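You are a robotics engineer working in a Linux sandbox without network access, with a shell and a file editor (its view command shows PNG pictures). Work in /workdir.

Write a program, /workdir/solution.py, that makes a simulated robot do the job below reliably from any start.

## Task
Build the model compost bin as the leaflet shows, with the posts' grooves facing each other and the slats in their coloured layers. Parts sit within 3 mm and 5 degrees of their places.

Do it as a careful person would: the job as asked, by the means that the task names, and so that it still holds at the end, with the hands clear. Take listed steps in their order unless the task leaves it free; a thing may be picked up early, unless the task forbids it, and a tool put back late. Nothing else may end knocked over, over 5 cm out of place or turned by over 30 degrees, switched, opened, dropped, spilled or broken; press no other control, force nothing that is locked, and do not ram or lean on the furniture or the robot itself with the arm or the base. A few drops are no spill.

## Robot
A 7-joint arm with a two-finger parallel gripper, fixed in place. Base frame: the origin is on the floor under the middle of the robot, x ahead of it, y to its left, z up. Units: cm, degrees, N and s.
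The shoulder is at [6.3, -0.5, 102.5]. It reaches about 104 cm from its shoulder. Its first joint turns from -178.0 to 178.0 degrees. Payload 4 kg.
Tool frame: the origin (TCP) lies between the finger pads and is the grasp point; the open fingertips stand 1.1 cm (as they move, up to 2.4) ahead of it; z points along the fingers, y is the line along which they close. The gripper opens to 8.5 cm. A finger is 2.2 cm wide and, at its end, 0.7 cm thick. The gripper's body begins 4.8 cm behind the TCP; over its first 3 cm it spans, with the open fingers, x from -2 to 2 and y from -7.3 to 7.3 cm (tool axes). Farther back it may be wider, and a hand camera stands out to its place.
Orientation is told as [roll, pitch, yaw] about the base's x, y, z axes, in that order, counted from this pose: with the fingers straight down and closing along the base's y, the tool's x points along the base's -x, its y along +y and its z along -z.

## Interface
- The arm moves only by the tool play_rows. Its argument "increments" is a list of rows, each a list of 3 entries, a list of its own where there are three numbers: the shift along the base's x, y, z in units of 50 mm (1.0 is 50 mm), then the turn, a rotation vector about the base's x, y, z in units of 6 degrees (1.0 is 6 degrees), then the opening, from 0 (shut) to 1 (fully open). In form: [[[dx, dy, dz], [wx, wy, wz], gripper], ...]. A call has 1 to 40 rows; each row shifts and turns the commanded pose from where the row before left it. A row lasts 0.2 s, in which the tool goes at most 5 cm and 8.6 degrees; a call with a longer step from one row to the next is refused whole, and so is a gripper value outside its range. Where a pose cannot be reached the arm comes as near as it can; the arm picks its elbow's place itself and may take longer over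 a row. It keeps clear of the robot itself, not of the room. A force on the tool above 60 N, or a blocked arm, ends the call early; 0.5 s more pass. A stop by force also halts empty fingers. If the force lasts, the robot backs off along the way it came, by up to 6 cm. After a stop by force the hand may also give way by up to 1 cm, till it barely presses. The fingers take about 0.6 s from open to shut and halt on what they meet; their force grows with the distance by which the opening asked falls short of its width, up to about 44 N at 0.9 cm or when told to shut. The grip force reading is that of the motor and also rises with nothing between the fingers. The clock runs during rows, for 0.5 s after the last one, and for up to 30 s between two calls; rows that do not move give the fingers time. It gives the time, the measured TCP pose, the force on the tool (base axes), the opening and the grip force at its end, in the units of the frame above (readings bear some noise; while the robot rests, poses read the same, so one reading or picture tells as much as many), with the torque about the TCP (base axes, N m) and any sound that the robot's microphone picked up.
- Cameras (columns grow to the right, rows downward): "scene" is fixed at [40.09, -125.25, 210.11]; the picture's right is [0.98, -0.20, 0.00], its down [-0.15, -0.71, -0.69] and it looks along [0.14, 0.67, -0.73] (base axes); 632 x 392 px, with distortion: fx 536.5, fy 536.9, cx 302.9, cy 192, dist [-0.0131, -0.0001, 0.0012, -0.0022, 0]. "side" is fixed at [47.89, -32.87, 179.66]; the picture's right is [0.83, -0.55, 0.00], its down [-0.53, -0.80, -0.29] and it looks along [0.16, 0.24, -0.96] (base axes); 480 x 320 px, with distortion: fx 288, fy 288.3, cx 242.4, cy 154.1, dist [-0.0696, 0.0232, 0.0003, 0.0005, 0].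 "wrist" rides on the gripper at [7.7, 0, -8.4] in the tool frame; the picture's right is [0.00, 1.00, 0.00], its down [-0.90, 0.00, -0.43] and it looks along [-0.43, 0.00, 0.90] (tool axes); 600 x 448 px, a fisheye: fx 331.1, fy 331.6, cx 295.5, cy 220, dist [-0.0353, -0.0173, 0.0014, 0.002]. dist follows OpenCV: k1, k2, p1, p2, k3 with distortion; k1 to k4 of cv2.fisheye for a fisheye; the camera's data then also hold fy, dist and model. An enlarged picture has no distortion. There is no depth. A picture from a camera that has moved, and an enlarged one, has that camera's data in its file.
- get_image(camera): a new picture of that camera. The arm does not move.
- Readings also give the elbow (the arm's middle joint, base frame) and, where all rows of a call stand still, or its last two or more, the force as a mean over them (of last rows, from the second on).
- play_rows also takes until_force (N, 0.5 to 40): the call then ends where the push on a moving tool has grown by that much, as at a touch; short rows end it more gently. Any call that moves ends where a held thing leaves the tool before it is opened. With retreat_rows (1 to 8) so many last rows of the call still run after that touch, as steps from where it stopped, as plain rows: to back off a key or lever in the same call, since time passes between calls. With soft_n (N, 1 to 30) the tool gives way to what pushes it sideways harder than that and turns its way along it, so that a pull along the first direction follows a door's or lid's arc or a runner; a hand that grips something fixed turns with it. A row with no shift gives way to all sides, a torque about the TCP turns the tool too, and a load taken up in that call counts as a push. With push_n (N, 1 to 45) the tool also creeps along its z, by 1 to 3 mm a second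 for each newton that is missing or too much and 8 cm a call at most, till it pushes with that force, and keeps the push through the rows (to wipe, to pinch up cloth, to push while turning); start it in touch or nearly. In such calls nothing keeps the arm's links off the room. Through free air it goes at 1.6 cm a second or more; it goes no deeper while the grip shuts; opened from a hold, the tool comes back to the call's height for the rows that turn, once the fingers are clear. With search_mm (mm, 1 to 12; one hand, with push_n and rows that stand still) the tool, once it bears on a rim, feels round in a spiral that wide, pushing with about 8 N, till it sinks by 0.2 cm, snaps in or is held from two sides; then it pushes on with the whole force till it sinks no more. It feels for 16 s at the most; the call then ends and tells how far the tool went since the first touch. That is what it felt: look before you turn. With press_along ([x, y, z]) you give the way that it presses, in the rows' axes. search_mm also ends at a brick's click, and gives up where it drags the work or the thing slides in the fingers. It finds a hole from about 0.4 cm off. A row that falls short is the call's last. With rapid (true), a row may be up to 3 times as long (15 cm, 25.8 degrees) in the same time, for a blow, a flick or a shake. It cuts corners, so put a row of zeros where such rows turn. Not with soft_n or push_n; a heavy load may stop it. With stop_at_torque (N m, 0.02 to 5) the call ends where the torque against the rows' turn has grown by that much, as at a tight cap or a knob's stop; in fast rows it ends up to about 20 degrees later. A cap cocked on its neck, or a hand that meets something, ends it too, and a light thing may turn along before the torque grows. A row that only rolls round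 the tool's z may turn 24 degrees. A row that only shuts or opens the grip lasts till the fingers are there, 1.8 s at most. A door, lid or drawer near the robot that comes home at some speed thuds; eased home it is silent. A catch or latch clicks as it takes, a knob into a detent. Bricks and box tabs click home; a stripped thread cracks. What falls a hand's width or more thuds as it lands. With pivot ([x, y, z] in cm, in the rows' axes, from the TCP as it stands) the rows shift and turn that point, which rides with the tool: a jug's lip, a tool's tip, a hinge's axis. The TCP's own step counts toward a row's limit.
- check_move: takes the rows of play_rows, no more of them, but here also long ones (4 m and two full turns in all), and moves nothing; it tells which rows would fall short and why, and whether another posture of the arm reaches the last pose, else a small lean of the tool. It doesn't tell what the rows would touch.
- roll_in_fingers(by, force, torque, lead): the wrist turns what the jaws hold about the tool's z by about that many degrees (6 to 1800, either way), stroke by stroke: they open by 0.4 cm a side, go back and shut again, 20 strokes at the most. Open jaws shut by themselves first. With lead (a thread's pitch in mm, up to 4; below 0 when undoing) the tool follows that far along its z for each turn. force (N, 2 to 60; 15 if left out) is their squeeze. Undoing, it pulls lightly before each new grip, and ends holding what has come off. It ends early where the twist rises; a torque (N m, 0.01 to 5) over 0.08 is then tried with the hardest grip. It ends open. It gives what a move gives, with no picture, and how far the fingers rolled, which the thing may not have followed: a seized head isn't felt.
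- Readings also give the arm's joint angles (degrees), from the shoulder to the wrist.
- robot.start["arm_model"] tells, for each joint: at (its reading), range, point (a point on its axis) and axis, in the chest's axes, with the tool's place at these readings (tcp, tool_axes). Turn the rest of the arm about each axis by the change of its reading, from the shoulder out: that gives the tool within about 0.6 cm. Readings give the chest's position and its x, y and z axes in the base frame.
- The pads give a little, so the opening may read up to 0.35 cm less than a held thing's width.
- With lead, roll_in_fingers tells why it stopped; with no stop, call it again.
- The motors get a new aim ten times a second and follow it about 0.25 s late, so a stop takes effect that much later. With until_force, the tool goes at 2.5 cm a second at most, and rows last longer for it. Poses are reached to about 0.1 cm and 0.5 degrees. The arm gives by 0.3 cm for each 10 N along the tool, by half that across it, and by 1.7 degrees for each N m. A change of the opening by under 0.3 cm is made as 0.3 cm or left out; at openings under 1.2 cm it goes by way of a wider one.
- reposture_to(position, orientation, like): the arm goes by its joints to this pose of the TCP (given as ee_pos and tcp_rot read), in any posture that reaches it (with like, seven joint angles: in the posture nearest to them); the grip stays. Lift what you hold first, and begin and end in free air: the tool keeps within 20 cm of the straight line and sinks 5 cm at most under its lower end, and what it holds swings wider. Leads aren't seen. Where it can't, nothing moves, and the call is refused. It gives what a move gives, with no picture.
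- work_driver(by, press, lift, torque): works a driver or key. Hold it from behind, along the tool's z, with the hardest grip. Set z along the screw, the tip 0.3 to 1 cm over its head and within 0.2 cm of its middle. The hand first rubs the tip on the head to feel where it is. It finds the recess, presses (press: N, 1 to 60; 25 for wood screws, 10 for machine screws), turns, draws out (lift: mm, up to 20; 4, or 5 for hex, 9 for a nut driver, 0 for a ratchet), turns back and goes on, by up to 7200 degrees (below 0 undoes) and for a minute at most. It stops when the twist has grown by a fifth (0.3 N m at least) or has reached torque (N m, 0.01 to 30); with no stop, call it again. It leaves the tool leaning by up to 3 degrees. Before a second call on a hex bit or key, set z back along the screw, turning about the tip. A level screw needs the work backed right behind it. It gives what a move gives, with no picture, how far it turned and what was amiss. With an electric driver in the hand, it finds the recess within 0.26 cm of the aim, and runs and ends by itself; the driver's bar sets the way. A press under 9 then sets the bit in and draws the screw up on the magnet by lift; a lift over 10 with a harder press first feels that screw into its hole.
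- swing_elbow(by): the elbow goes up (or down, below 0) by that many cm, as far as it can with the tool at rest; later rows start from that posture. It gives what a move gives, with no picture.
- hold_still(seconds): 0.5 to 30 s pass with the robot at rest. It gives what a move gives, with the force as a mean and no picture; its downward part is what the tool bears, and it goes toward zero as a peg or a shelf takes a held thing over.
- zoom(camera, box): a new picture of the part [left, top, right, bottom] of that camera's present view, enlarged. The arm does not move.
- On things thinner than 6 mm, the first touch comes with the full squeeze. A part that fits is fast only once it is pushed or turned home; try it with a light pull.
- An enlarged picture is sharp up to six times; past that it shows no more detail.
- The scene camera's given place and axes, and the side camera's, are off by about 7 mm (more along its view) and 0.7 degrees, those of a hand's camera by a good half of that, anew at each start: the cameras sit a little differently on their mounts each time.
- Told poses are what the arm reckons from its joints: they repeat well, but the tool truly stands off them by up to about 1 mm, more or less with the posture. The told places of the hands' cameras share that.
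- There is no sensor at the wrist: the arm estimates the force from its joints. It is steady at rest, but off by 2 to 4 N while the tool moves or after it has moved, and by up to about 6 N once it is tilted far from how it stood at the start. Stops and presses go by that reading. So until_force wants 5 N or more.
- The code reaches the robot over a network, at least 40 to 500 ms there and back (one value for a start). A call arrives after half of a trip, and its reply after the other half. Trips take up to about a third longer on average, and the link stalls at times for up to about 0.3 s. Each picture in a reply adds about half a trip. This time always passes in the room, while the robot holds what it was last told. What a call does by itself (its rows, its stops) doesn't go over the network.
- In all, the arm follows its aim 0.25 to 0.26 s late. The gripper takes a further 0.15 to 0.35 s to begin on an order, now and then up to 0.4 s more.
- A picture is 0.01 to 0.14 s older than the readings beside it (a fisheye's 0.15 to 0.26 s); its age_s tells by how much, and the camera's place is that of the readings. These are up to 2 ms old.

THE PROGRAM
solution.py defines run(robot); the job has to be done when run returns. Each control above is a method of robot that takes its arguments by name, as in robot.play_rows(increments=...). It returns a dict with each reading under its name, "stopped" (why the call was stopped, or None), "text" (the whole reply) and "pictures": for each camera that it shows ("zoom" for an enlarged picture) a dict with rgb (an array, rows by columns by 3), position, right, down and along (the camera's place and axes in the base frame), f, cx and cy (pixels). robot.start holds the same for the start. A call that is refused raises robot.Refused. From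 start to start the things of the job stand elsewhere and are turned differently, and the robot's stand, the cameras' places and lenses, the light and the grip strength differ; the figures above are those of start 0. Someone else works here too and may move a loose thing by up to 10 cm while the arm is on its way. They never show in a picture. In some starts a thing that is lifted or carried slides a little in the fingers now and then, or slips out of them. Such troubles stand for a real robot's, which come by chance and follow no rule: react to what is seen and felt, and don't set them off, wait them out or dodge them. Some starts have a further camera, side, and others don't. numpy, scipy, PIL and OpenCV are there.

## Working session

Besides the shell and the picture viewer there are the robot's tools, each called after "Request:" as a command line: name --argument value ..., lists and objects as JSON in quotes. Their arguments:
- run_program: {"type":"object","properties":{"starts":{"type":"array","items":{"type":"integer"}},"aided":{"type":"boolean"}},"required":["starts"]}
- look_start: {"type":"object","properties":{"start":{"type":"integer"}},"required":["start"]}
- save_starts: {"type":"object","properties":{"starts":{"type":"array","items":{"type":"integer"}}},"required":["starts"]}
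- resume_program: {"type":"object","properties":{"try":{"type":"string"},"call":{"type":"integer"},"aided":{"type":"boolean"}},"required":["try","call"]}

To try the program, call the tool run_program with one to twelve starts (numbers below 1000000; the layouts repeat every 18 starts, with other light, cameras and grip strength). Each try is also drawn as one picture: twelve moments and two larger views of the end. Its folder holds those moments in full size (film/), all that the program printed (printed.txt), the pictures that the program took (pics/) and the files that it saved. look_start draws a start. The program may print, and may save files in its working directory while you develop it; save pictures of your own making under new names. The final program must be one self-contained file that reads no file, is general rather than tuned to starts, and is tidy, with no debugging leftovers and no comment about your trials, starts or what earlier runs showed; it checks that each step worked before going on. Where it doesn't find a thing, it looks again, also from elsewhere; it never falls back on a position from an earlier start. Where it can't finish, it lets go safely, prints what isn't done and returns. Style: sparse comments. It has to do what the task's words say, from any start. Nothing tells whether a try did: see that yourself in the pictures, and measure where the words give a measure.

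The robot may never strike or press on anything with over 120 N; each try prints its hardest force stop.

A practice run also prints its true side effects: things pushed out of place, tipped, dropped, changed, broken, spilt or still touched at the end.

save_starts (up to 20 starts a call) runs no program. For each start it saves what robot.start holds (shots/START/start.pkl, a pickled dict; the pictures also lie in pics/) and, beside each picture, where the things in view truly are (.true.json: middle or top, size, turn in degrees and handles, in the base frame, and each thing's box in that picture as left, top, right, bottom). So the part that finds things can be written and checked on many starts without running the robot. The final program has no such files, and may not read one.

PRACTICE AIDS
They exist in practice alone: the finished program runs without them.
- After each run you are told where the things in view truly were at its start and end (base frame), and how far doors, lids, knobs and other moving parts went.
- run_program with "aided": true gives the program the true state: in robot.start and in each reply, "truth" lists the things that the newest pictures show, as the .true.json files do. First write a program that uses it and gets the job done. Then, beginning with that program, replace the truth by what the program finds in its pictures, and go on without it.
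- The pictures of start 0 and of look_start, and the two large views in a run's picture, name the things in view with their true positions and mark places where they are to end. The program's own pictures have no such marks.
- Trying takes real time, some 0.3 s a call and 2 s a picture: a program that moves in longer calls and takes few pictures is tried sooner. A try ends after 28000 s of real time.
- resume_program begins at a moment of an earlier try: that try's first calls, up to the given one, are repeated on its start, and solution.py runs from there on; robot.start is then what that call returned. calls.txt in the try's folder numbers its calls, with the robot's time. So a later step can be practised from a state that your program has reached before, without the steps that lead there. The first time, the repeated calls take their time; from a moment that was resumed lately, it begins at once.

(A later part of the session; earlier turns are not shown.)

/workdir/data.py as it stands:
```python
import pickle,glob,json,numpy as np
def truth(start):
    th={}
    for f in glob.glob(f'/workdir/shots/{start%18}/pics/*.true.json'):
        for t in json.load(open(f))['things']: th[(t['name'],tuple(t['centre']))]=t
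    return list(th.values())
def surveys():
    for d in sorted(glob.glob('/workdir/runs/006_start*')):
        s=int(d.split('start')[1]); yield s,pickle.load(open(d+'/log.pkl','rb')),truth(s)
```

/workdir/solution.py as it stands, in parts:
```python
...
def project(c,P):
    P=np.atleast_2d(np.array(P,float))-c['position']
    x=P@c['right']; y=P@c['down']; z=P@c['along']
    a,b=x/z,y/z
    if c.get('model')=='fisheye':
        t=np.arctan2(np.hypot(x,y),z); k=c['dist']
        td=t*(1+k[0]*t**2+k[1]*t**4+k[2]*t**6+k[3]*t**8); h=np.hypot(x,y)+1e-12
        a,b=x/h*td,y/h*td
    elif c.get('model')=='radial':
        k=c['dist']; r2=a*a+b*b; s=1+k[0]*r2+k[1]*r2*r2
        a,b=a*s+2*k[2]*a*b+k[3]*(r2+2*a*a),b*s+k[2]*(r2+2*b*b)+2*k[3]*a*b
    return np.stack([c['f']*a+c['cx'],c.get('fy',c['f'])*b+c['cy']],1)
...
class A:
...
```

View /workdir/view/a.png

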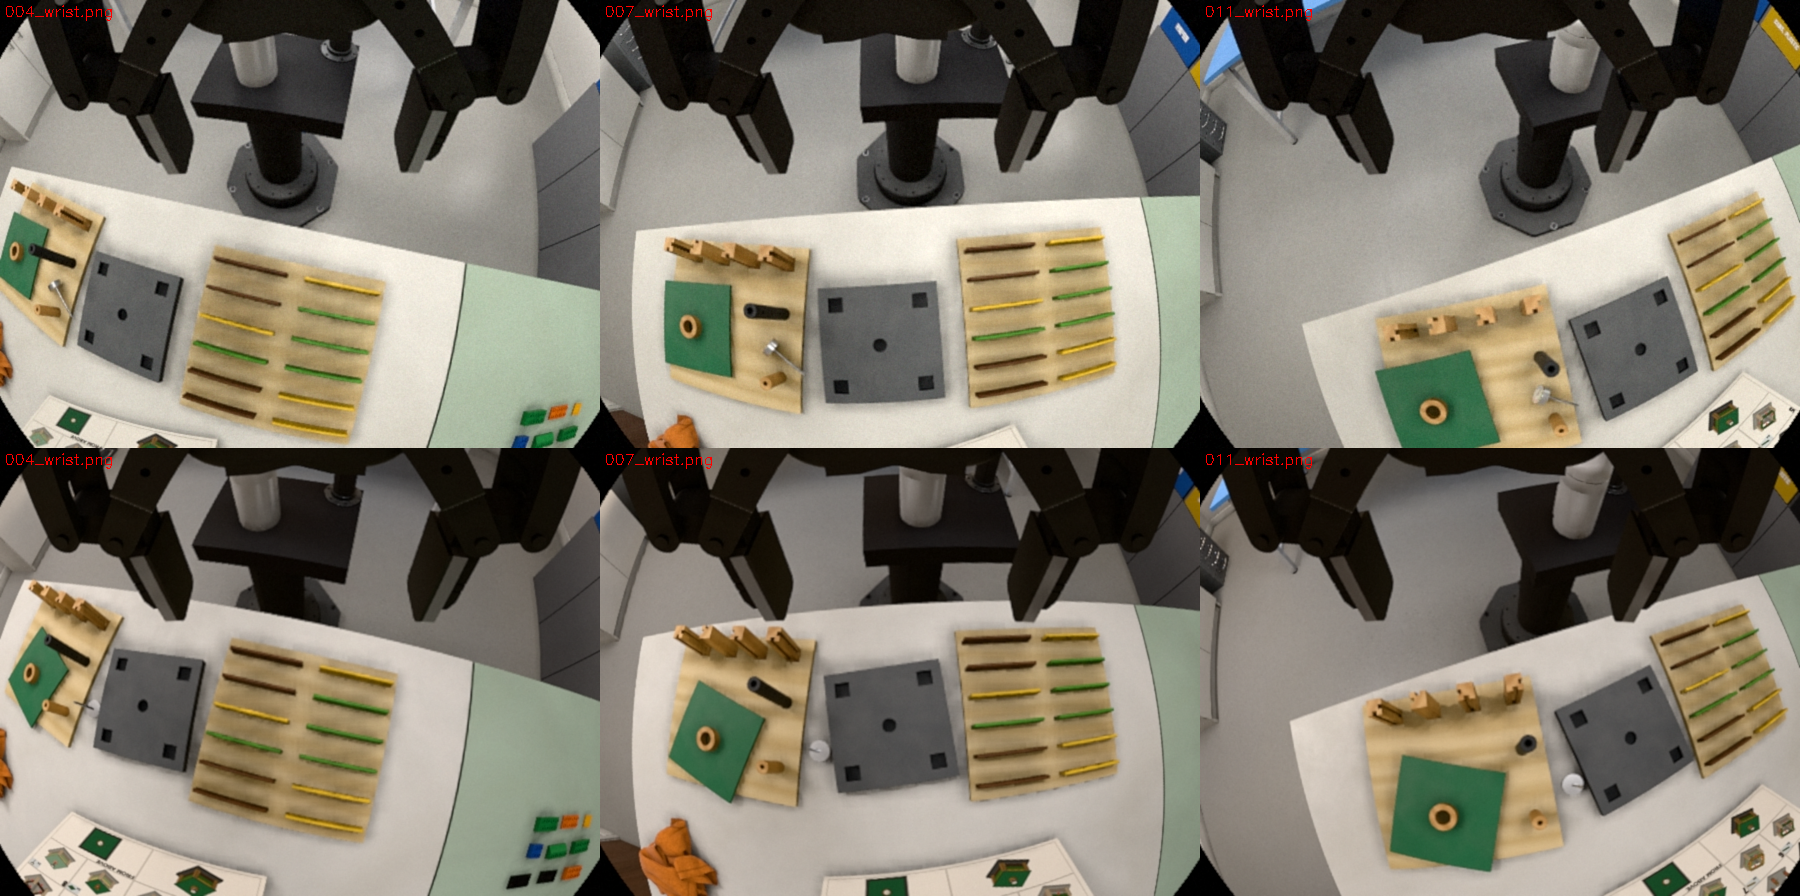

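View /workdir/view/b.png

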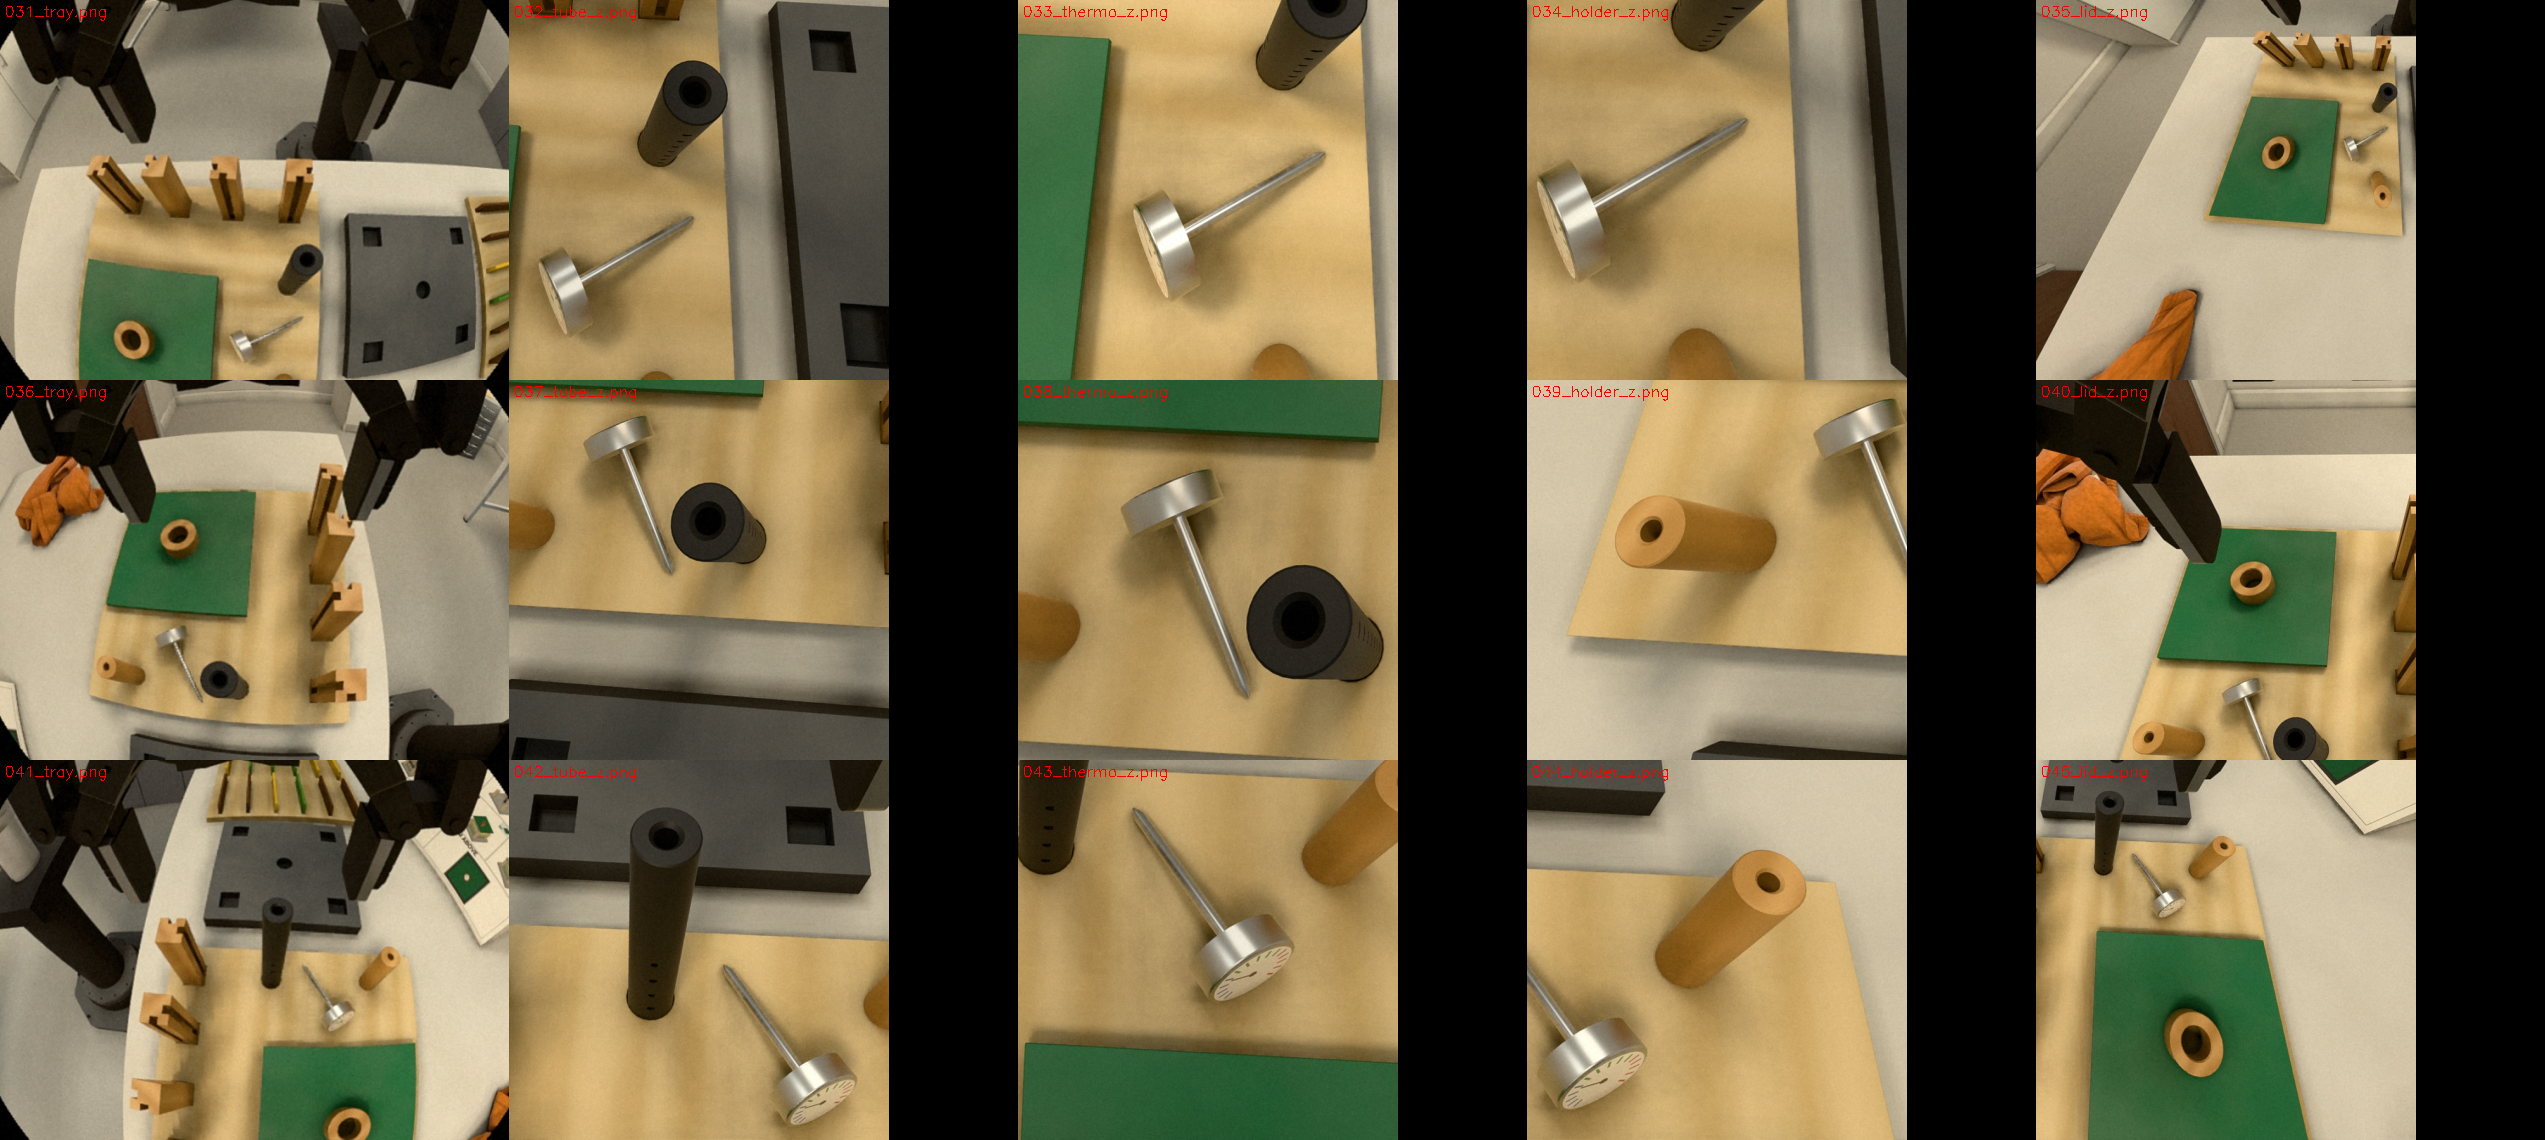

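```bash
mkdir -p /workdir/src && cd /workdir && cat > src/a_geom.py <<'EOF'
"""Builds the model compost bin. Units: cm, degrees, N."""
import itertools

import cv2
import numpy as np
from scipy.ndimage import gaussian_filter1d
from scipy.spatial.transform import Rotation

norm, inv = np.linalg.norm, np.linalg.inv
UP = np.array([0.0, 0.0, 1.0])


# ---------------------------------------------------------------- geometry

def spin(vector):
    return cv2.Rodrigues(np.radians(np.array(vector, float)))[0]


def rx(angle):
    return spin([angle, 0, 0])


def ry(angle):
    return spin([0, angle, 0])


def rz(angle):
    return spin([0, 0, angle])


def pose(place=(0, 0, 0), axes=np.eye(3)):
    T = np.eye(4)
    T[:3, :3], T[:3, 3] = axes, place
    return T


def turned(axes):
    return pose(axes=axes)


def shifted(T, by):
    return pose(by) @ T


def raised(T, by):
    return shifted(T, by * UP)


def carry(T, points):
    return np.asarray(points, float) @ T[:3, :3].T + T[:3, 3]


def nudged(T, step):
    return T @ pose(step[:3], spin(step[3:]))


def difference(A, B):
    """Shift and rotation vector that lead from pose A to pose B, in the base's axes."""
    return B[:3, 3] - A[:3, 3], Rotation.from_matrix(B[:3, :3] @ A[:3, :3].T).as_rotvec(degrees=True)


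def between(A, B, share):
    shift, turn = difference(A, B)
    return pose(A[:3, 3] + share * shift, spin(share * turn) @ A[:3, :3])


def bearing(v):
    return np.degrees(np.arctan2(v[1], v[0]))


def slant(v):
    return np.degrees(np.arccos(np.clip(v[2] / norm(v), -1, 1)))


def unit(v):
    return v / norm(v, axis=-1, keepdims=True)


def block(x, y, z):
    low, high = np.array([x, y, z], float).T
    return pose((low + high) / 2), (high - low) / 2, False


def rod(radius, z):
    return pose([0, 0, (z[0] + z[1]) / 2]), np.array([radius, radius, (z[1] - z[0]) / 2]), True


def placed(T, solids, grow=0.0):
    return [(T @ S, half + grow, is_round) for S, half, is_round in solids]


class Solids:
    """A set of boxes and cylinders."""

    def __init__(self, solids):
        frames = np.array([s[0] for s in solids])
        self.axes, self.centre = frames[:, :3, :3], frames[:, None, :3, 3]
        self.half = np.array([s[1] for s in solids])[:, None]
        self.round = np.array([s[2] for s in solids])

    def distances(self, points, which=slice(None)):
        q = np.abs((points - self.centre[which]) @ self.axes[which])
        r = self.round[which]
        q[r, :, 0] = np.hypot(q[r, :, 0], q[r, :, 1])
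        q -= self.half[which]
        q[r, :, 1] = -np.inf
        return norm(np.maximum(q, 0), axis=2) + np.minimum(q.max(2), 0)

    def gap(self, points, enough=3.0):
        """Least distance of the points from the solids, up to `enough`."""
        extent = (np.abs(self.axes) * self.half).sum(2) + enough
        centre = self.centre[:, 0]
        points = points[points[:, 2] < (centre + extent)[:, 2].max()]
        if not len(points):
            return enough
        near = ((centre - extent < points.max(0)) & (centre + extent > points.min(0))).all(1)
        return min(enough, self.distances(points, near).min()) if near.any() else enough

    def hide(self, eye, points):
        o = (eye - self.centre) @ self.axes
        d = (points - eye) @ self.axes + 1e-12
        t = np.stack([(-self.half - o) / d, (self.half - o) / d])
        enter, leave = t.min(0), t.max(0)
        r = self.round
        a, b = (d[r, :, :2] ** 2).sum(2), (d[r, :, :2] * o[r, :, :2]).sum(2)
        root = b * b - a * ((o[r, :, :2] ** 2).sum(2) - self.half[r, :, 0] ** 2)
        root = np.where(root > 0, np.sqrt(np.abs(root)), -1.0)
        enter[r, :, 0], leave[r, :, 0] = (-b - root) / a, (-b + root) / a
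        return (np.maximum(enter.max(2), 0) < np.minimum(leave.min(2), 1)).any(0)


def strokes(corners, piece, closed=True):
    """Short line segments along a polygon, leaving out its corners."""
    corners = np.array(corners, float)
    out = []
    for a, b in list(zip(corners, np.roll(corners, -1, 0)))[:None if closed else -1]:
        length = norm(b - a)
        rim = min(0.15, 0.12 * piece / length + 0.03 / length)
        p = a + np.linspace(rim, 1 - rim, max(1, round(length / piece)) + 1)[:, None] * (b - a)
        out.append(np.stack([p[:-1], p[1:]], 1))
    return np.concatenate(out)


def rectangle(a, b, z, x=0.0, y=0.0):
    return [[x + a, y + b, z], [x - a, y + b, z], [x - a, y - b, z], [x + a, y - b, z]]


def ring(radius, z, n=24):
    a = np.arange(n + 1) * 2 * np.pi / n
    radius *= 1 + (np.pi / n) ** 2 / 3
    p = np.stack([radius * np.cos(a), radius * np.sin(a), np.full(n + 1, z)], 1)
    return np.stack([p[:-1], p[1:]], 1)


def prism(outline, z0, z1, piece):
    xy = np.array(outline, float)[:, :2]
    ends = [strokes(np.c_[xy, np.full(len(xy), z)], piece) for z in (z0, z1)]
    return ends + [strokes([[*p, z0], [*p, z1]], 2 * piece, False) for p in xy]


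def skin(solids, spacing):
    """Points on the surfaces of solids."""
    out = []
    for S, half, is_round in solids:
        ticks = [np.linspace(-h, h, int(np.ceil(2 * h / spacing)) + 1) for h in half]
        if is_round:
            p = np.concatenate([ring(half[0], z, max(6, int(7 * half[0] / spacing)))[:, 0] for z in ticks[2]])
        else:
            p = np.array(list(itertools.product(*ticks)))
            p = p[(np.abs(p) > half - 1e-6).any(1)]
        out.append(carry(S, p))
    return np.concatenate(out)


class Shape:
    def __init__(self, solids, lines):
        self.solids, self.lines = solids, np.concatenate(lines)
        self.core = Solids(placed(np.eye(4), solids, -0.012))
        self.skin = skin(solids, 0.8)
        self.middle = (self.skin.min(0) + self.skin.max(0)) / 2

    def edges(self, eye):
        """The edge segments that an eye (in the shape's frame) sees."""
        lines = [self.lines]
        for S, (radius, _, h), is_round in self.solids:
            if is_round and norm(eye[:2]) > radius:
                for side in (1, -1):
                    a = np.arctan2(eye[1], eye[0]) + side * np.arccos(radius / norm(eye[:2]))
                    p = S[:3, 3] + [radius * np.cos(a), radius * np.sin(a), 0]
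                    lines.append(strokes([p - h * UP, p + h * UP], 0.6, False))
        lines = np.concatenate(lines)
        return lines[~self.core.hide(eye, lines.mean(1))]


# ---------------------------------------------------------------- the kit

BASE_H, SOCKET_DEPTH, PITCH = 2.2, 1.5, 7.0
POST_H, TUBE_H, SLAT_H, LID_H, COLLAR_H, BOARD_H = 11.1, 14.5, 3.2, 0.8, 2.0, 1.6
DIAL_R, DIAL_H, STEM_R, STEM_L = 1.8, 1.2, 0.22, 7.8
CORNERS = [(-1, -1), (1, -1), (1, 1), (-1, 1)]
POST_SECTION = [(1.2, 1.2), (0.35, 1.2), (0.35, 0.6), (-0.35, 0.6), (-0.35, 1.2), (-1.2, 1.2), (-1.2, -1.2),
                (1.2, -1.2), (1.2, -0.35), (0.6, -0.35), (0.6, 0.35), (1.2, 0.35)]

SHAPES = {
    'base': Shape([block((-10, 10), (-10, 10), (-BASE_H, 0))],
                  [strokes(rectangle(10, 10, 0), 2.0), ring(1.15, 0, 12)]
                  + [strokes(rectangle(1.25, 1.25, 0, PITCH * a, PITCH * b), 0.8) for a, b in CORNERS]),
    'post': Shape([block((-1.2, 1.2), (-1.2, 1.2), (0, POST_H))], prism(POST_SECTION, 0, POST_H, 0.45)),
    'tube': Shape([rod(1.1, (0, TUBE_H))], [ring(1.1, 0), ring(1.1, TUBE_H), ring(0.55, TUBE_H, 12)]),
    'slat': Shape([block((-6.35, 6.35), (-0.3, 0.3), (0, SLAT_H))], prism(rectangle(6.35, 0.3, 0), 0, SLAT_H, 0.5)),
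    'lid': Shape([block((-8.7, 8.7), (-8.7, 8.7), (0, LID_H)), rod(2.2, (LID_H, LID_H + COLLAR_H))],
                 [strokes(rectangle(8.7, 8.7, z), 1.2) for z in (0, LID_H)]
                 + [ring(2.2, LID_H + 0.02), ring(2.2, LID_H + COLLAR_H), ring(1.2, LID_H + COLLAR_H)]),
    'thermometer': Shape([rod(DIAL_R, (0, DIAL_H)), rod(STEM_R, (0.6 - STEM_L, 0))],
                         [ring(DIAL_R, 0), ring(DIAL_R, DIAL_H)]),
    'holder': Shape([rod(1.1, (0, 6.8))], [ring(1.1, 6.8), ring(0.32, 6.8, 8)]),
}
EOF
cat > src/b_vision.py <<'EOF'


# ---------------------------------------------------------------- pictures and model fitting

class View:
    """One picture with its camera; `mount` corrects the told place of the camera."""

    def __init__(self, picture, mount, tool=None, hand=()):
        self.rgb = picture['rgb']
        self.image = self.rgb.astype(np.float32)
        u, _, vt = np.linalg.svd(np.stack([picture[k] for k in ('right', 'down', 'along')], 1))
        self.told = pose(picture['position'], u @ vt)
        self.focal = np.array([picture['f'], picture.get('fy', picture['f'])])
        self.centre = np.array([picture['cx'], picture['cy']])
        self.fisheye = picture['dist'] if picture.get('model') == 'fisheye' else None
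        self.size = np.array(self.rgb.shape[1::-1])
        self.tool, self.hand = tool, list(hand)
        self.cache = {}
        self.remount(mount)

    def remount(self, mount):
        T = nudged(self.told, mount)
        self.axes, self.eye = T[:3, :3], T[:3, 3]
        return self

    def project(self, points):
        q = (points - self.eye) @ self.axes
        if self.fisheye is None:
            return q[..., :2] / np.maximum(q[..., 2:], 1e-3) * self.focal + self.centre
        h = np.hypot(q[..., 0], q[..., 1]) + 1e-9
        t = np.minimum(np.arctan2(h, q[..., 2]), 1.5)
        t = t * np.polyval([*self.fisheye[::-1], 1], t * t)
        return q[..., :2] * (t / h)[..., None] * self.focal + self.centre

    def covers(self, uv, rim=3):
        inside = ((uv > rim) & (uv < self.size - 1 - rim)).all(-1)
        return inside if self.fisheye is None else inside & (norm((uv - self.centre) / self.focal, axis=-1) < 0.97)

    def scale(self, points):
        return self.focal[0] / norm(points - self.eye, axis=-1)

    def sample(self, image, uv):
        flat = uv.reshape(-1, uv.shape[-2], 2).astype(np.float32)
        out = cv2.remap(image, flat, None, cv2.INTER_LINEAR, borderMode=cv2.BORDER_REPLICATE)
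        return out.reshape(uv.shape[:-1] + image.shape[2:])

    def gradients(self, blur):
        """Colour structure tensor, scaled so that a step of one level gives one."""
        blur = max(1.0, round(2 * blur) / 2)
        if blur not in self.cache:
            smooth = cv2.GaussianBlur(self.image, (0, 0), blur)
            gx, gy = (cv2.Sobel(smooth, cv2.CV_32F, *d, scale=blur * 2.5 / 8) for d in ((1, 0), (0, 1)))
            self.cache[blur] = np.stack([(gx * gx).mean(2), (gx * gy).mean(2), (gy * gy).mean(2)], 2)
        return self.cache[blur]

    def visible(self, shape, T, others):
        lines = shape.edges(carry(inv(T), self.eye))
        world = carry(T, lines)
        uv = self.project(world)
        keep = self.covers(uv).all(1) & (norm(uv[:, 1] - uv[:, 0], axis=1) > 1.5)
        if self.hand or others:
            screen = Solids(self.hand + list(others))
            keep &= ~screen.hide(self.eye, world.reshape(-1, 3)).reshape(-1, 2).any(1)
        return lines[keep]

    def match(self, lines, reach):
        """For each segment the picture edge near it: point, normal, contrast and weight."""
        uv = self.project(lines)
        along, middle = uv[:, 1] - uv[:, 0], uv.mean(1)
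        normal = unit(along)[:, ::-1] * [1, -1]
        step = np.maximum(0.6, reach * self.scale(lines.mean(1)) / 8)
        ticks = np.arange(-14, 15)
        grid = (uv[:, 0, None, None] + along[:, None, None] * np.linspace(0.05, 0.95, 9)[:, None, None]
                + (normal * step[:, None])[:, None, None] * ticks[:, None])
        profile = self.sample(self.image, grid).mean(1)
        slope = norm(gaussian_filter1d(profile, 1.5, axis=1, order=1), axis=2) * 2.2
        peak = (slope[:, 1:-1] >= slope[:, :-2]) & (slope[:, 1:-1] > slope[:, 2:])
        merit = peak * np.sqrt(slope[:, 1:-1]) * np.maximum(0, 1 - (ticks[1:-1] / 10) ** 2)
        i, k = np.arange(len(lines)), merit.argmax(1) + 1
        a, b, c = slope[i, k - 1], slope[i, k], slope[i, k + 1]
        offset = (ticks[k] + 0.5 * (a - c) / np.minimum(a - 2 * b + c, -1e-6)) * step
        contrast = np.where(merit.max(1) > 0, b, 0)
        apart = middle[:, None] - middle[None]
        crowded = ((np.abs(normal @ normal.T) > 0.95) & (np.abs((apart * normal[:, None]).sum(2)) < 4)
                   & (np.abs((apart * unit(along)[:, None]).sum(2)) < 0.45 * norm(along, axis=1)[:, None])).sum(1) > 1
        weight = np.clip((contrast - 2) / 6, 0, 1) * np.where(crowded, 0.2, 1.0)
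        return middle + normal * np.where(contrast > 0, offset, 0)[:, None], normal, contrast, weight

    def misfit(self, lines, matches):
        """Distances (cm) of segments from the edges that they were matched to."""
        point, normal = matches[:2]
        return ((self.project(lines).mean(1) - point) * normal).sum(1) / self.scale(lines.mean(1))


def descend(residual, x, sigma, weight, noise, rounds=4):
    """Robust least squares with a prior of the given spread around zero; spread 0 fixes a value."""
    free = np.flatnonzero(sigma)
    x = np.array(x, float)
    for _ in range(rounds):
        r = residual(x)
        J = np.stack([(residual(x + 1e-3 * np.eye(len(x))[k]) - r) / 1e-3 for k in free], 1)
        w = weight / (1 + (r / noise) ** 2) / (2 * noise) ** 2
        x[free] -= np.linalg.solve(J.T @ (J * w[:, None]) + np.diag(sigma[free] ** -2.0),
                                   J.T @ (w * r) + x[free] * sigma[free] ** -2.0)
    return x


def fit(views, shape, T, sigma, others=(), reach=0.3, frame=None):
    """Pose of a shape by its edges, and the share of its edges that the pictures confirm.

    `sigma` is the spread of the guess T along and about the axes of `frame`."""
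    frame = pose(carry(T, shape.middle)) if frame is None else frame
    rest, x, sigma = inv(frame) @ T, np.zeros(6), np.array(sigma, float)
    finest = 2.5 / max(v.scale(frame[:3, 3]) for v in views)
    for window in [max(finest, reach / 2 ** k) for k in range(5)]:
        T = nudged(frame, x) @ rest
        seen = [(v, lines) for v in views for lines in [v.visible(shape, T, others)] if len(lines)]
        if sum(len(lines) for _, lines in seen) < 8:
            return T, 0.0
        matches = [v.match(carry(T, lines), window) for v, lines in seen]

        def residual(y):
            S = nudged(frame, y) @ rest
            return np.concatenate([v.misfit(carry(S, lines), m) for (v, lines), m in zip(seen, matches)])

        x = descend(residual, x, sigma, np.concatenate([m[3] for m in matches]), window / 4)
    contrast = np.concatenate([m[2] for m in matches])
    close = np.abs(residual(x)) < np.concatenate([0.025 + 0.6 / v.scale(carry(T, l.mean(1))) for v, l in seen])
    return nudged(frame, x) @ rest, float(np.mean(close & (contrast > 3.5)))


def scan(views, shape, guesses, span, step, others=(), keep=3):
    """The best few poses among the guesses, each shifted over a level grid, judged by edges."""
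    ticks = np.arange(-round(span / step), round(span / step) + 1) * step
    shifts = np.array([[x, y, 0] for x in ticks for y in ticks])
    found = []
    for T in guesses:
        total, count = np.zeros(len(shifts)), 10
        for v in views:
            lines = carry(T, v.visible(shape, T, others))
            if not len(lines):
                continue
            lines = lines[::1 + len(lines) // 90]
            uv, middle = v.project(lines), lines.mean(1)
            ny, nx = (unit(uv[:, 1] - uv[:, 0]) * [-1, 1]).T
            tensor = v.sample(v.gradients(0.6 * step * v.scale(middle[0])), v.project(middle + shifts[:, None]))
            across = (tensor * np.stack([nx * nx, 2 * nx * ny, ny * ny], 1)).sum(2)
            energy = tensor[..., 0] + tensor[..., 2]
            total += ((2 * across - energy) / (energy + 60) * (energy / (energy + 1000) + 1) / 2).sum(1)
            count += len(lines)
        found.append((total.max() / count, shifted(T, shifts[total.argmax()])))
    return [T for _, T in sorted(found, key=lambda f: -f[0])[:keep]]


def calibrate(views, base, mount, others=()):
    """Error of the camera's mount and pose of the base, from pictures of the base."""
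    shape = SHAPES['base']
    flat = [2, 2, 1, 0.2, 0.2, 5]
    seen = []
    for v in views:
        guess = scan([v.remount(mount)], shape, [base @ turned(rz(a)) for a in range(-4, 5, 2)], 2.0, 0.15, others, 1)[0]
        T, share = fit([v], shape, guess, [1, 1, 2, 2, 2, 3], others)
        if share > 0.6:
            lines = v.visible(shape, T, others)
            seen.append((v, lines, v.match(carry(T, lines), 0.1)))
    if len(seen) < 4:
        return None

    def residual(x):
        T = nudged(base, x[6:])
        return np.concatenate([v.remount(x[:6]).misfit(carry(T, lines), m) for v, lines, m in seen])

    x = np.r_[mount, np.zeros(6)]
    for noise in (1.0, 0.3, 0.1, 0.04):
        x = descend(residual, x, np.array([1.0] * 6 + flat), np.concatenate([m[3] for *_, m in seen]), noise)
    return x[:6], nudged(base, x[6:]), float(np.median(np.abs(residual(x))))
EOF
cat > build.py <<'EOF'
import glob,sys,re
dev='--final' not in sys.argv
txt=''.join(open(f).read() for f in sorted(glob.glob('/workdir/src/[a-y]_*.py')))
if dev:
    import os
    txt+=''.join(open(f).read() for f in sorted(glob.glob('/workdir/src/z_*.py')))
    open('/workdir/sol.py','w').write(txt)
else:
    txt=''.join(l for l in txt.splitlines(True) if '#DBG' not in l)
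if '--lib' not in sys.argv: open('/workdir/solution.py','w').write(txt)
print(len(txt.splitlines()),'lines')
EOF
cat > src/z_dbg.py <<'EOF'


def overlay(v, items, sc=1):
    im = cv2.resize(v.rgb, None, fx=sc, fy=sc, interpolation=cv2.INTER_CUBIC)
    for shape, T, others, col in items:
        for a, b in (v.project(carry(T, v.visible(shape, T, others))) + 0.5) * sc - 0.5:
            a, b = a + 0.2 * (b - a), b + 0.2 * (a - b)
            cv2.line(im, tuple((a * 16).astype(int)), tuple((b * 16).astype(int)), col, 1, cv2.LINE_AA, 4)
    return np.ascontiguousarray(im[::-1, ::-1, ::-1])
EOF
python build.py --lib && cat > t_cal.py <<'EOF'
from sol import *
import data,time,pickle
np.set_printoptions(precision=3,suppress=True,linewidth=150)
out={}
for s,L,tr in data.surveys():
    b=[t for t in tr if 'base' in t['name']][0]
    yaw=b.get('turn',b.get('yaw',0))
    if s==19: print(b)
    Z=[View(e[1],np.zeros(6)) for e in L if e[0]=='cal' and 'model' not in e[1]]
    T0=pose(np.array(b['centre'])+[0,0,1.1],rz(yaw))
    t=time.time()
    m,B,res=calibrate(Z,nudged(T0,[0.5,-0.4,0,0,0,1]),np.zeros(6))
    print(s,len(Z),m,np.r_[difference(T0,B)],round(res,4),round(time.time()-t,2))
    out[s]=(m,B)
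pickle.dump(out,open('cal.pkl','wb'))
EOF
python t_cal.py
```

```text
402 lines
{'name': 'compost bin base', 'centre': [63.2, -10.7, 75.1], 'size': [20.0, 20.0, 2.2], 'yaw': -90.0, 'tilt': 0, 'foot_top_z': [74.0, 76.2], 'box': [265, 165, 372, 249]}
19 6 [-0.467 -0.183 -1.011 -0.196  0.055  0.077] [0.011 0.003 0.033 0.118 0.073 0.377] 0.0108 0.97
20 6 [-0.09   0.164  0.545  0.49  -0.124  0.194] [ 0.054 -0.144  0.05  -0.072  0.029 -0.389] 0.0132 0.89
21 6 [0.183 0.129 0.459 0.046 0.114 0.007] [ 0.011 -0.052  0.046 -0.012 -0.066  0.473] 0.0071 0.92
22 6 [-0.107  0.116  0.055  0.055 -0.097  0.342] [-0.073 -0.13   0.035 -0.015  0.02  -0.264] 0.0131 0.92
23 6 [-0.248 -0.211  0.052  0.177  0.096 -0.334] [ 0.02   0.149  0.022  0.009  0.041 -0.189] 0.0106 0.9
24 6 [-0.572  0.122 -0.152 -0.173  0.079 -0.546] [ 0.144 -0.069 -0.027 -0.014 -0.06   0.248] 0.0118 0.92
25 6 [-0.257  0.038 -0.037  0.23   0.171 -0.262] [-0.075  0.006 -0.019  0.106  0.045  0.17 ] 0.0115 0.88
26 6 [-0.568  0.104  0.402  0.031 -0.225 -0.073] [-0.009  0.043 -0.024  0.092 -0.004  0.213] 0.0177 0.92
27 6 [ 0.403  0.491 -0.227  0.187  0.256  0.247] [-0.02   0.032  0.065 -0.03  -0.01   0.381] 0.0098 0.89
31 6 [-0.146  0.411 -0.982 -0.052 -0.006 -0.123] [ 0.     0.017  0.05   0.02  -0.072  0.2  ] 0.0107 0.85
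33 6 [-0.487  0.076  0.302 -0.099  0.13  -0.086] [ 0.006 -0.033  0.032 -0.014 -0.017 -0.151] 0.0072 0.92
35 6 [-0.306  0.174  0.089 -0.229 -0.107 -0.138] [ 0.013 -0.02   0.111  0.027 -0.005 -0.009] 0.0088 0.91
```

```bash
cd /workdir && cat > t_ortho.py <<'EOF'
from sol import *
import data,time,pickle
cal=pickle.load(open('cal.pkl','rb'))
ims=[]
for s,L,tr in data.surveys():
    if s not in (19,25,26): continue
    V=[View(e[1],cal[s][0]) for e in L[:3]]
    X,Y=np.meshgrid(np.arange(30,95,0.1),np.arange(-70,50,0.1),indexing='ij')
    P=np.stack([X,Y,np.full_like(X,75.6)],-1)
    best=np.full(X.shape,1e9); im=np.zeros(X.shape+(3,),np.uint8)
    for v in V:
        uv=v.project(P); d=np.where(v.covers(uv),norm(P-v.eye,axis=-1),1e9); m=d<best; best=np.minimum(best,d)
        im[m]=v.sample(v.rgb,uv)[m]
    ims.append(im[::-1,::-1,::-1])
cv2.imwrite('view/a.png',np.vstack(ims))
EOF
python t_ortho.py
```

```text
(no output)
```

View /workdir/view/a.png

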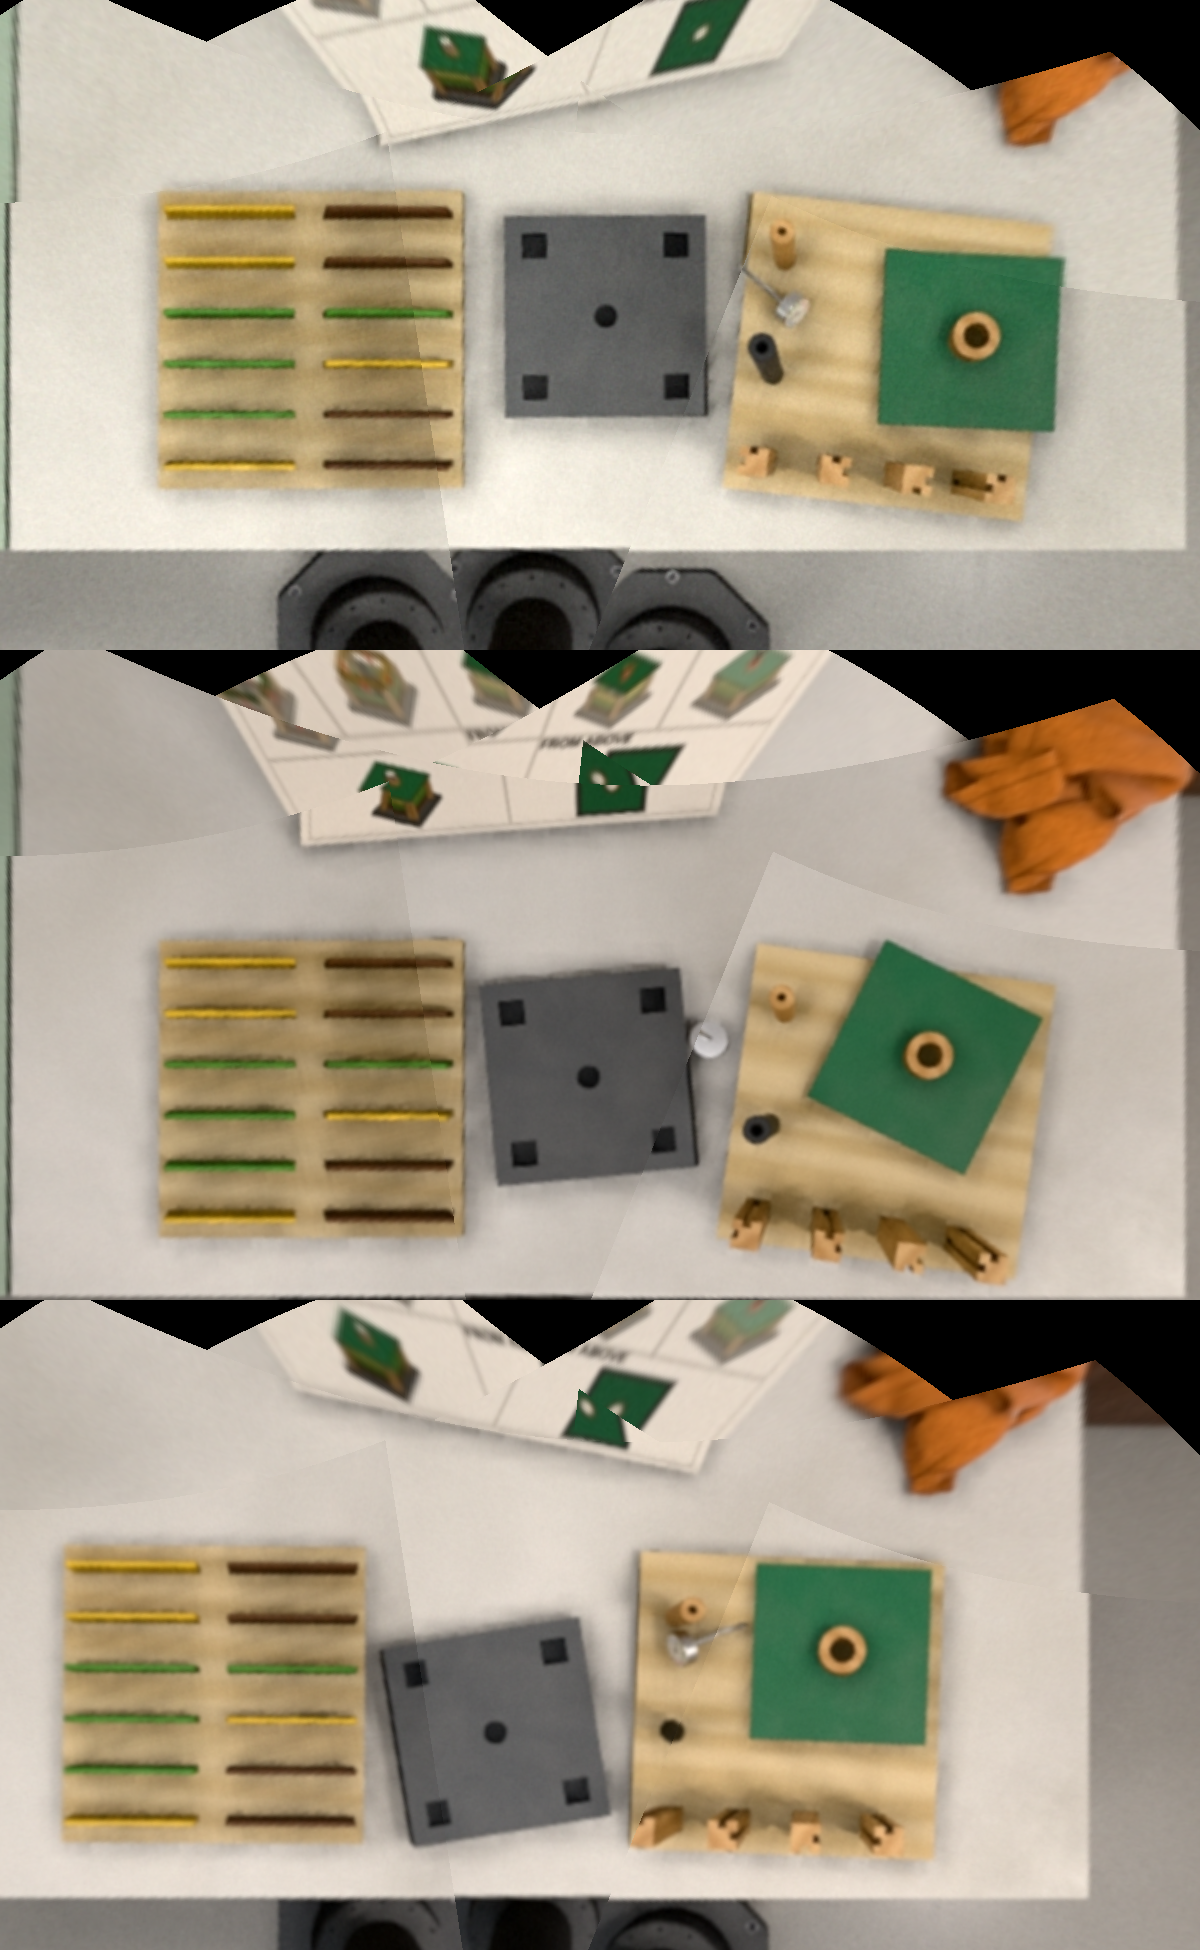

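```bash
cd /workdir && cat > t_th.py <<'EOF'
from sol import *
import pickle
np.set_printoptions(precision=3,suppress=True,linewidth=150)
L=pickle.load(open('runs/004_start0/log.pkl','rb'))
Z=[View(e[1],np.zeros(6)) for e in L if e[0]=='base' and 'model' not in e[1]]
m,B,res=calibrate(Z,pose([64.1,-9.5,76.2],rz(-4)),np.zeros(6)); print(m,B[:3,3],res)
V={i:View(L[i][1],m) for i in (33,38,43,48,37,32,42,39,44,35,40,45,50)}
def ray(v,uv):
    d=v.axes@np.r_[(np.array(uv)*1.25-v.centre)/v.focal,1]; return d/norm(d)
def tri(pts):
    A=np.zeros((3,3)); b=np.zeros(3)
    for i,uv in pts.items():
        d=ray(V[i],uv); M=np.eye(3)-np.outer(d,d); A+=M; b+=M@V[i].eye
    return np.linalg.solve(A,b)
tip=tri({33:(93,287),38:(190,77),43:(334,418)}); neck=tri({33:(269,187),38:(276,305),43:(222,268)})
print(tip,neck)
d=unit(neck-tip); T=pose(neck,rz(bearing(d))@ry(slant(d)))
vs=[V[i] for i in (33,38,43,48)]
def mk(g): return Shape([rod(g[0],(0,g[1])),rod(g[2],(-6.5,0))],[ring(g[0],0),ring(g[0],g[1])])
g=np.array([1.8,1.2,0.22])
for it in range(4):
    T,sh=fit(vs,mk(g),T,[1,1,1,10,10,10],reach=0.4 if it==0 else 0.15)
    # dimension update
    seen=[(v,v.visible(mk(g),T,())) for v in vs]; M=[v.match(carry(T,l),0.12) for v,l in seen]
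    def res(x):
        out=[]
        for (v,l),mm in zip(seen,M):
            l=l.copy(); r=np.hypot(l[...,0],l[...,1]); big=r>1
            l[...,:2]*=np.where(big,1+x[6]/g[0],1+x[8]/g[2])[...,None]; l[...,2]*=np.where(big,1+x[7]/g[1],1)
            out.append(v.misfit(carry(nudged(T,x[:6]),l),mm))
        return np.concatenate(out)
    x=descend(res,np.zeros(9),np.array([1,1,1,5,5,0,1,1,1.]),np.concatenate([a[3] for a in M]),0.02); g=g+x[6:]; T=nudged(T,x[:6])
    print(g,sh,T[:3,3],slant(T[:3,2]),carry(inv(T),tip))
sh=Shape([rod(g[0],(0,g[1])),rod(g[2],(-7.2,0))],[ring(g[0],0),ring(g[0],g[1])]+[ring(0.25,z,8) for z in(-7,-7.5,-8)])
cv2.imwrite('view/a.png',np.hstack([overlay(v,[(sh,T,(),(255,0,0))]) for v in vs]))
EOF
python t_th.py
```

```text
[-0.551 -0.191  0.526 -0.274  0.558 -0.026] [64.116 -9.389 76.174] 0.013140947742422089
[ 65.531 -24.661  75.396] [ 68.071 -30.498  78.214]
[1.824 1.177 0.211] 0.37815126050420167 [ 68.071 -30.615  78.447] 68.54453227050637 [ 0.472 -0.014 -7.141]
[1.838 1.169 0.205] 0.39316239316239315 [ 68.088 -30.621  78.403] 68.76572428540537 [ 0.454 -0.018 -7.135]
[1.852 1.158 0.197] 0.3695652173913043 [ 68.107 -30.623  78.388] 68.72258078894627 [ 0.431 -0.009 -7.138]
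[1.861 1.156 0.189] 0.3706896551724138 [ 68.119 -30.621  78.381] 68.71353134884274 [ 0.422 -0.001 -7.138]
```

View /workdir/view/a.png

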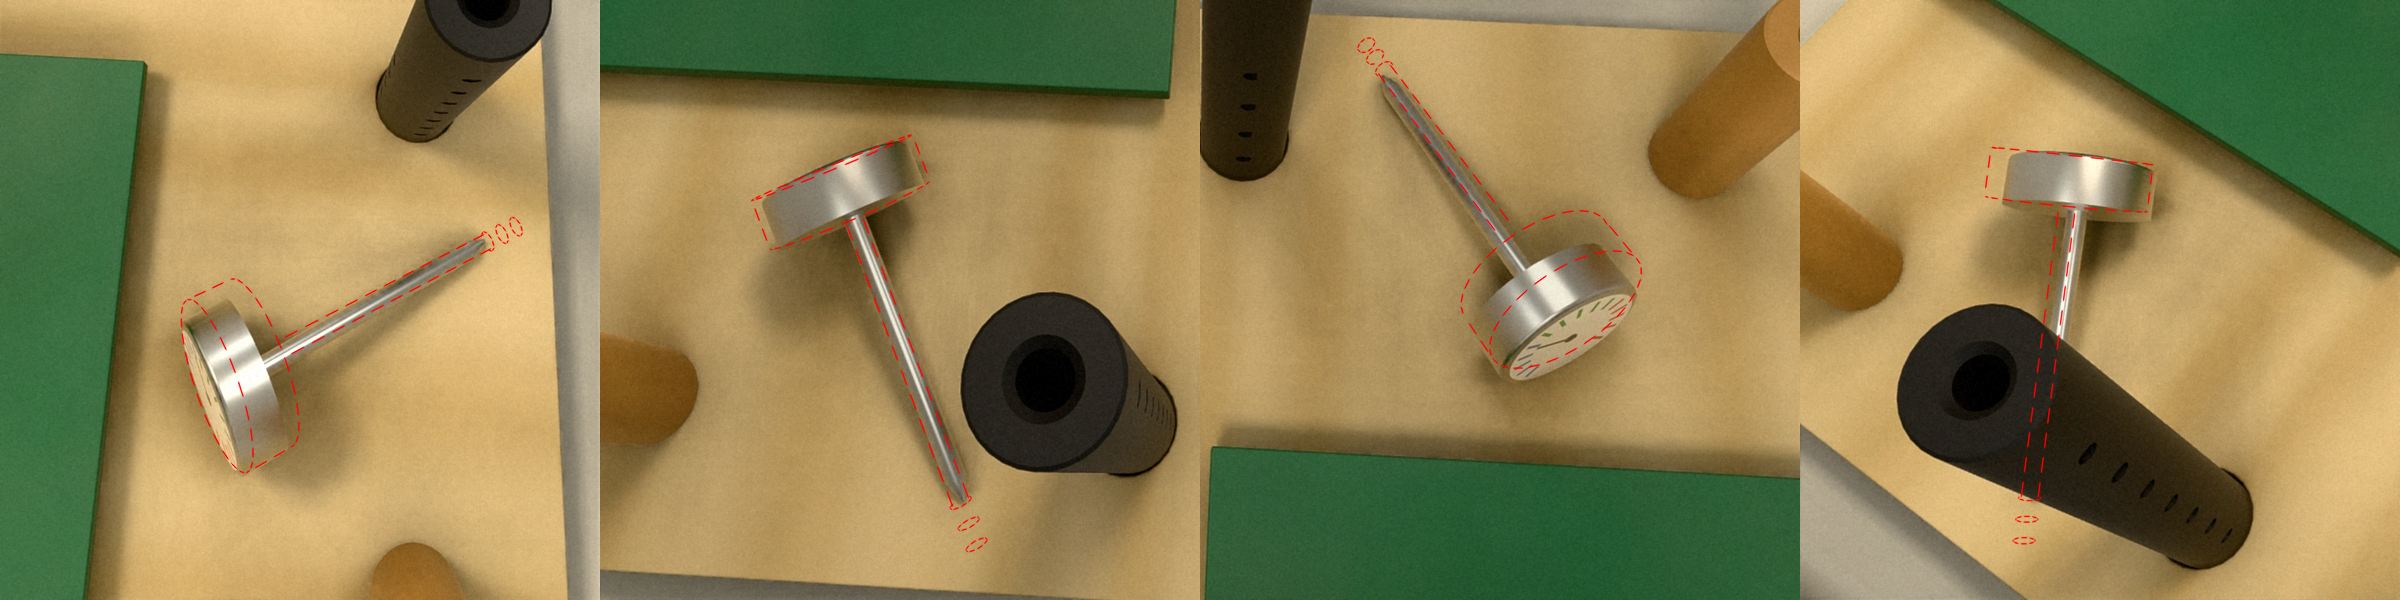

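```bash
cd /workdir && python - <<'EOF'
s=open('t_th.py').read()
s=s.replace("vs=[V[i] for i in (33,38,43,48)]","vs=[V[i] for i in (33,38,43,37,32,42)]")
s=s.replace("g=np.array([1.8,1.2,0.22])","g=np.array([1.7,1.2,0.22])\nT=scan(vs,mk(g),[pose([68.1,-30.6,z],rz(bearing(d)+a)@ry(t)) for a in(-4,0,4) for z in (76.9,77.1,77.3,77.5) for t in (74,77,80)],1.0,0.06,keep=1)[0]; print(T[:3,3],slant(T[:3,2]))")
s=s.replace("reach=0.4 if it==0 else 0.15","reach=0.15").replace("for v in vs]))","for v in vs[:3]]))")
open('t_th.py','w').write(s)
EOF
python t_th.py
```

```text
[-0.551 -0.191  0.526 -0.274  0.558 -0.026] [64.116 -9.389 76.174] 0.013140947742422089
[ 65.531 -24.661  75.396] [ 68.071 -30.498  78.214]
[ 68.4  -30.78  77.3 ] 77.0
[1.745 1.183 0.198] 0.5192307692307693 [ 68.462 -30.797  77.133] 75.85849844771717 [ 0.022  0.193 -7.016]
[1.776 1.18  0.178] 0.6520547945205479 [ 68.462 -30.803  77.089] 76.11194687960068 [ 0.012  0.167 -7.011]
[1.792 1.182 0.151] 0.6584699453551912 [ 68.449 -30.809  77.09 ] 76.38896242899057 [ 0.047  0.137 -7.012]
[1.798 1.186 0.132] 0.696969696969697 [ 68.443 -30.809  77.105] 76.56842844469166 [ 0.086  0.119 -7.013]
```

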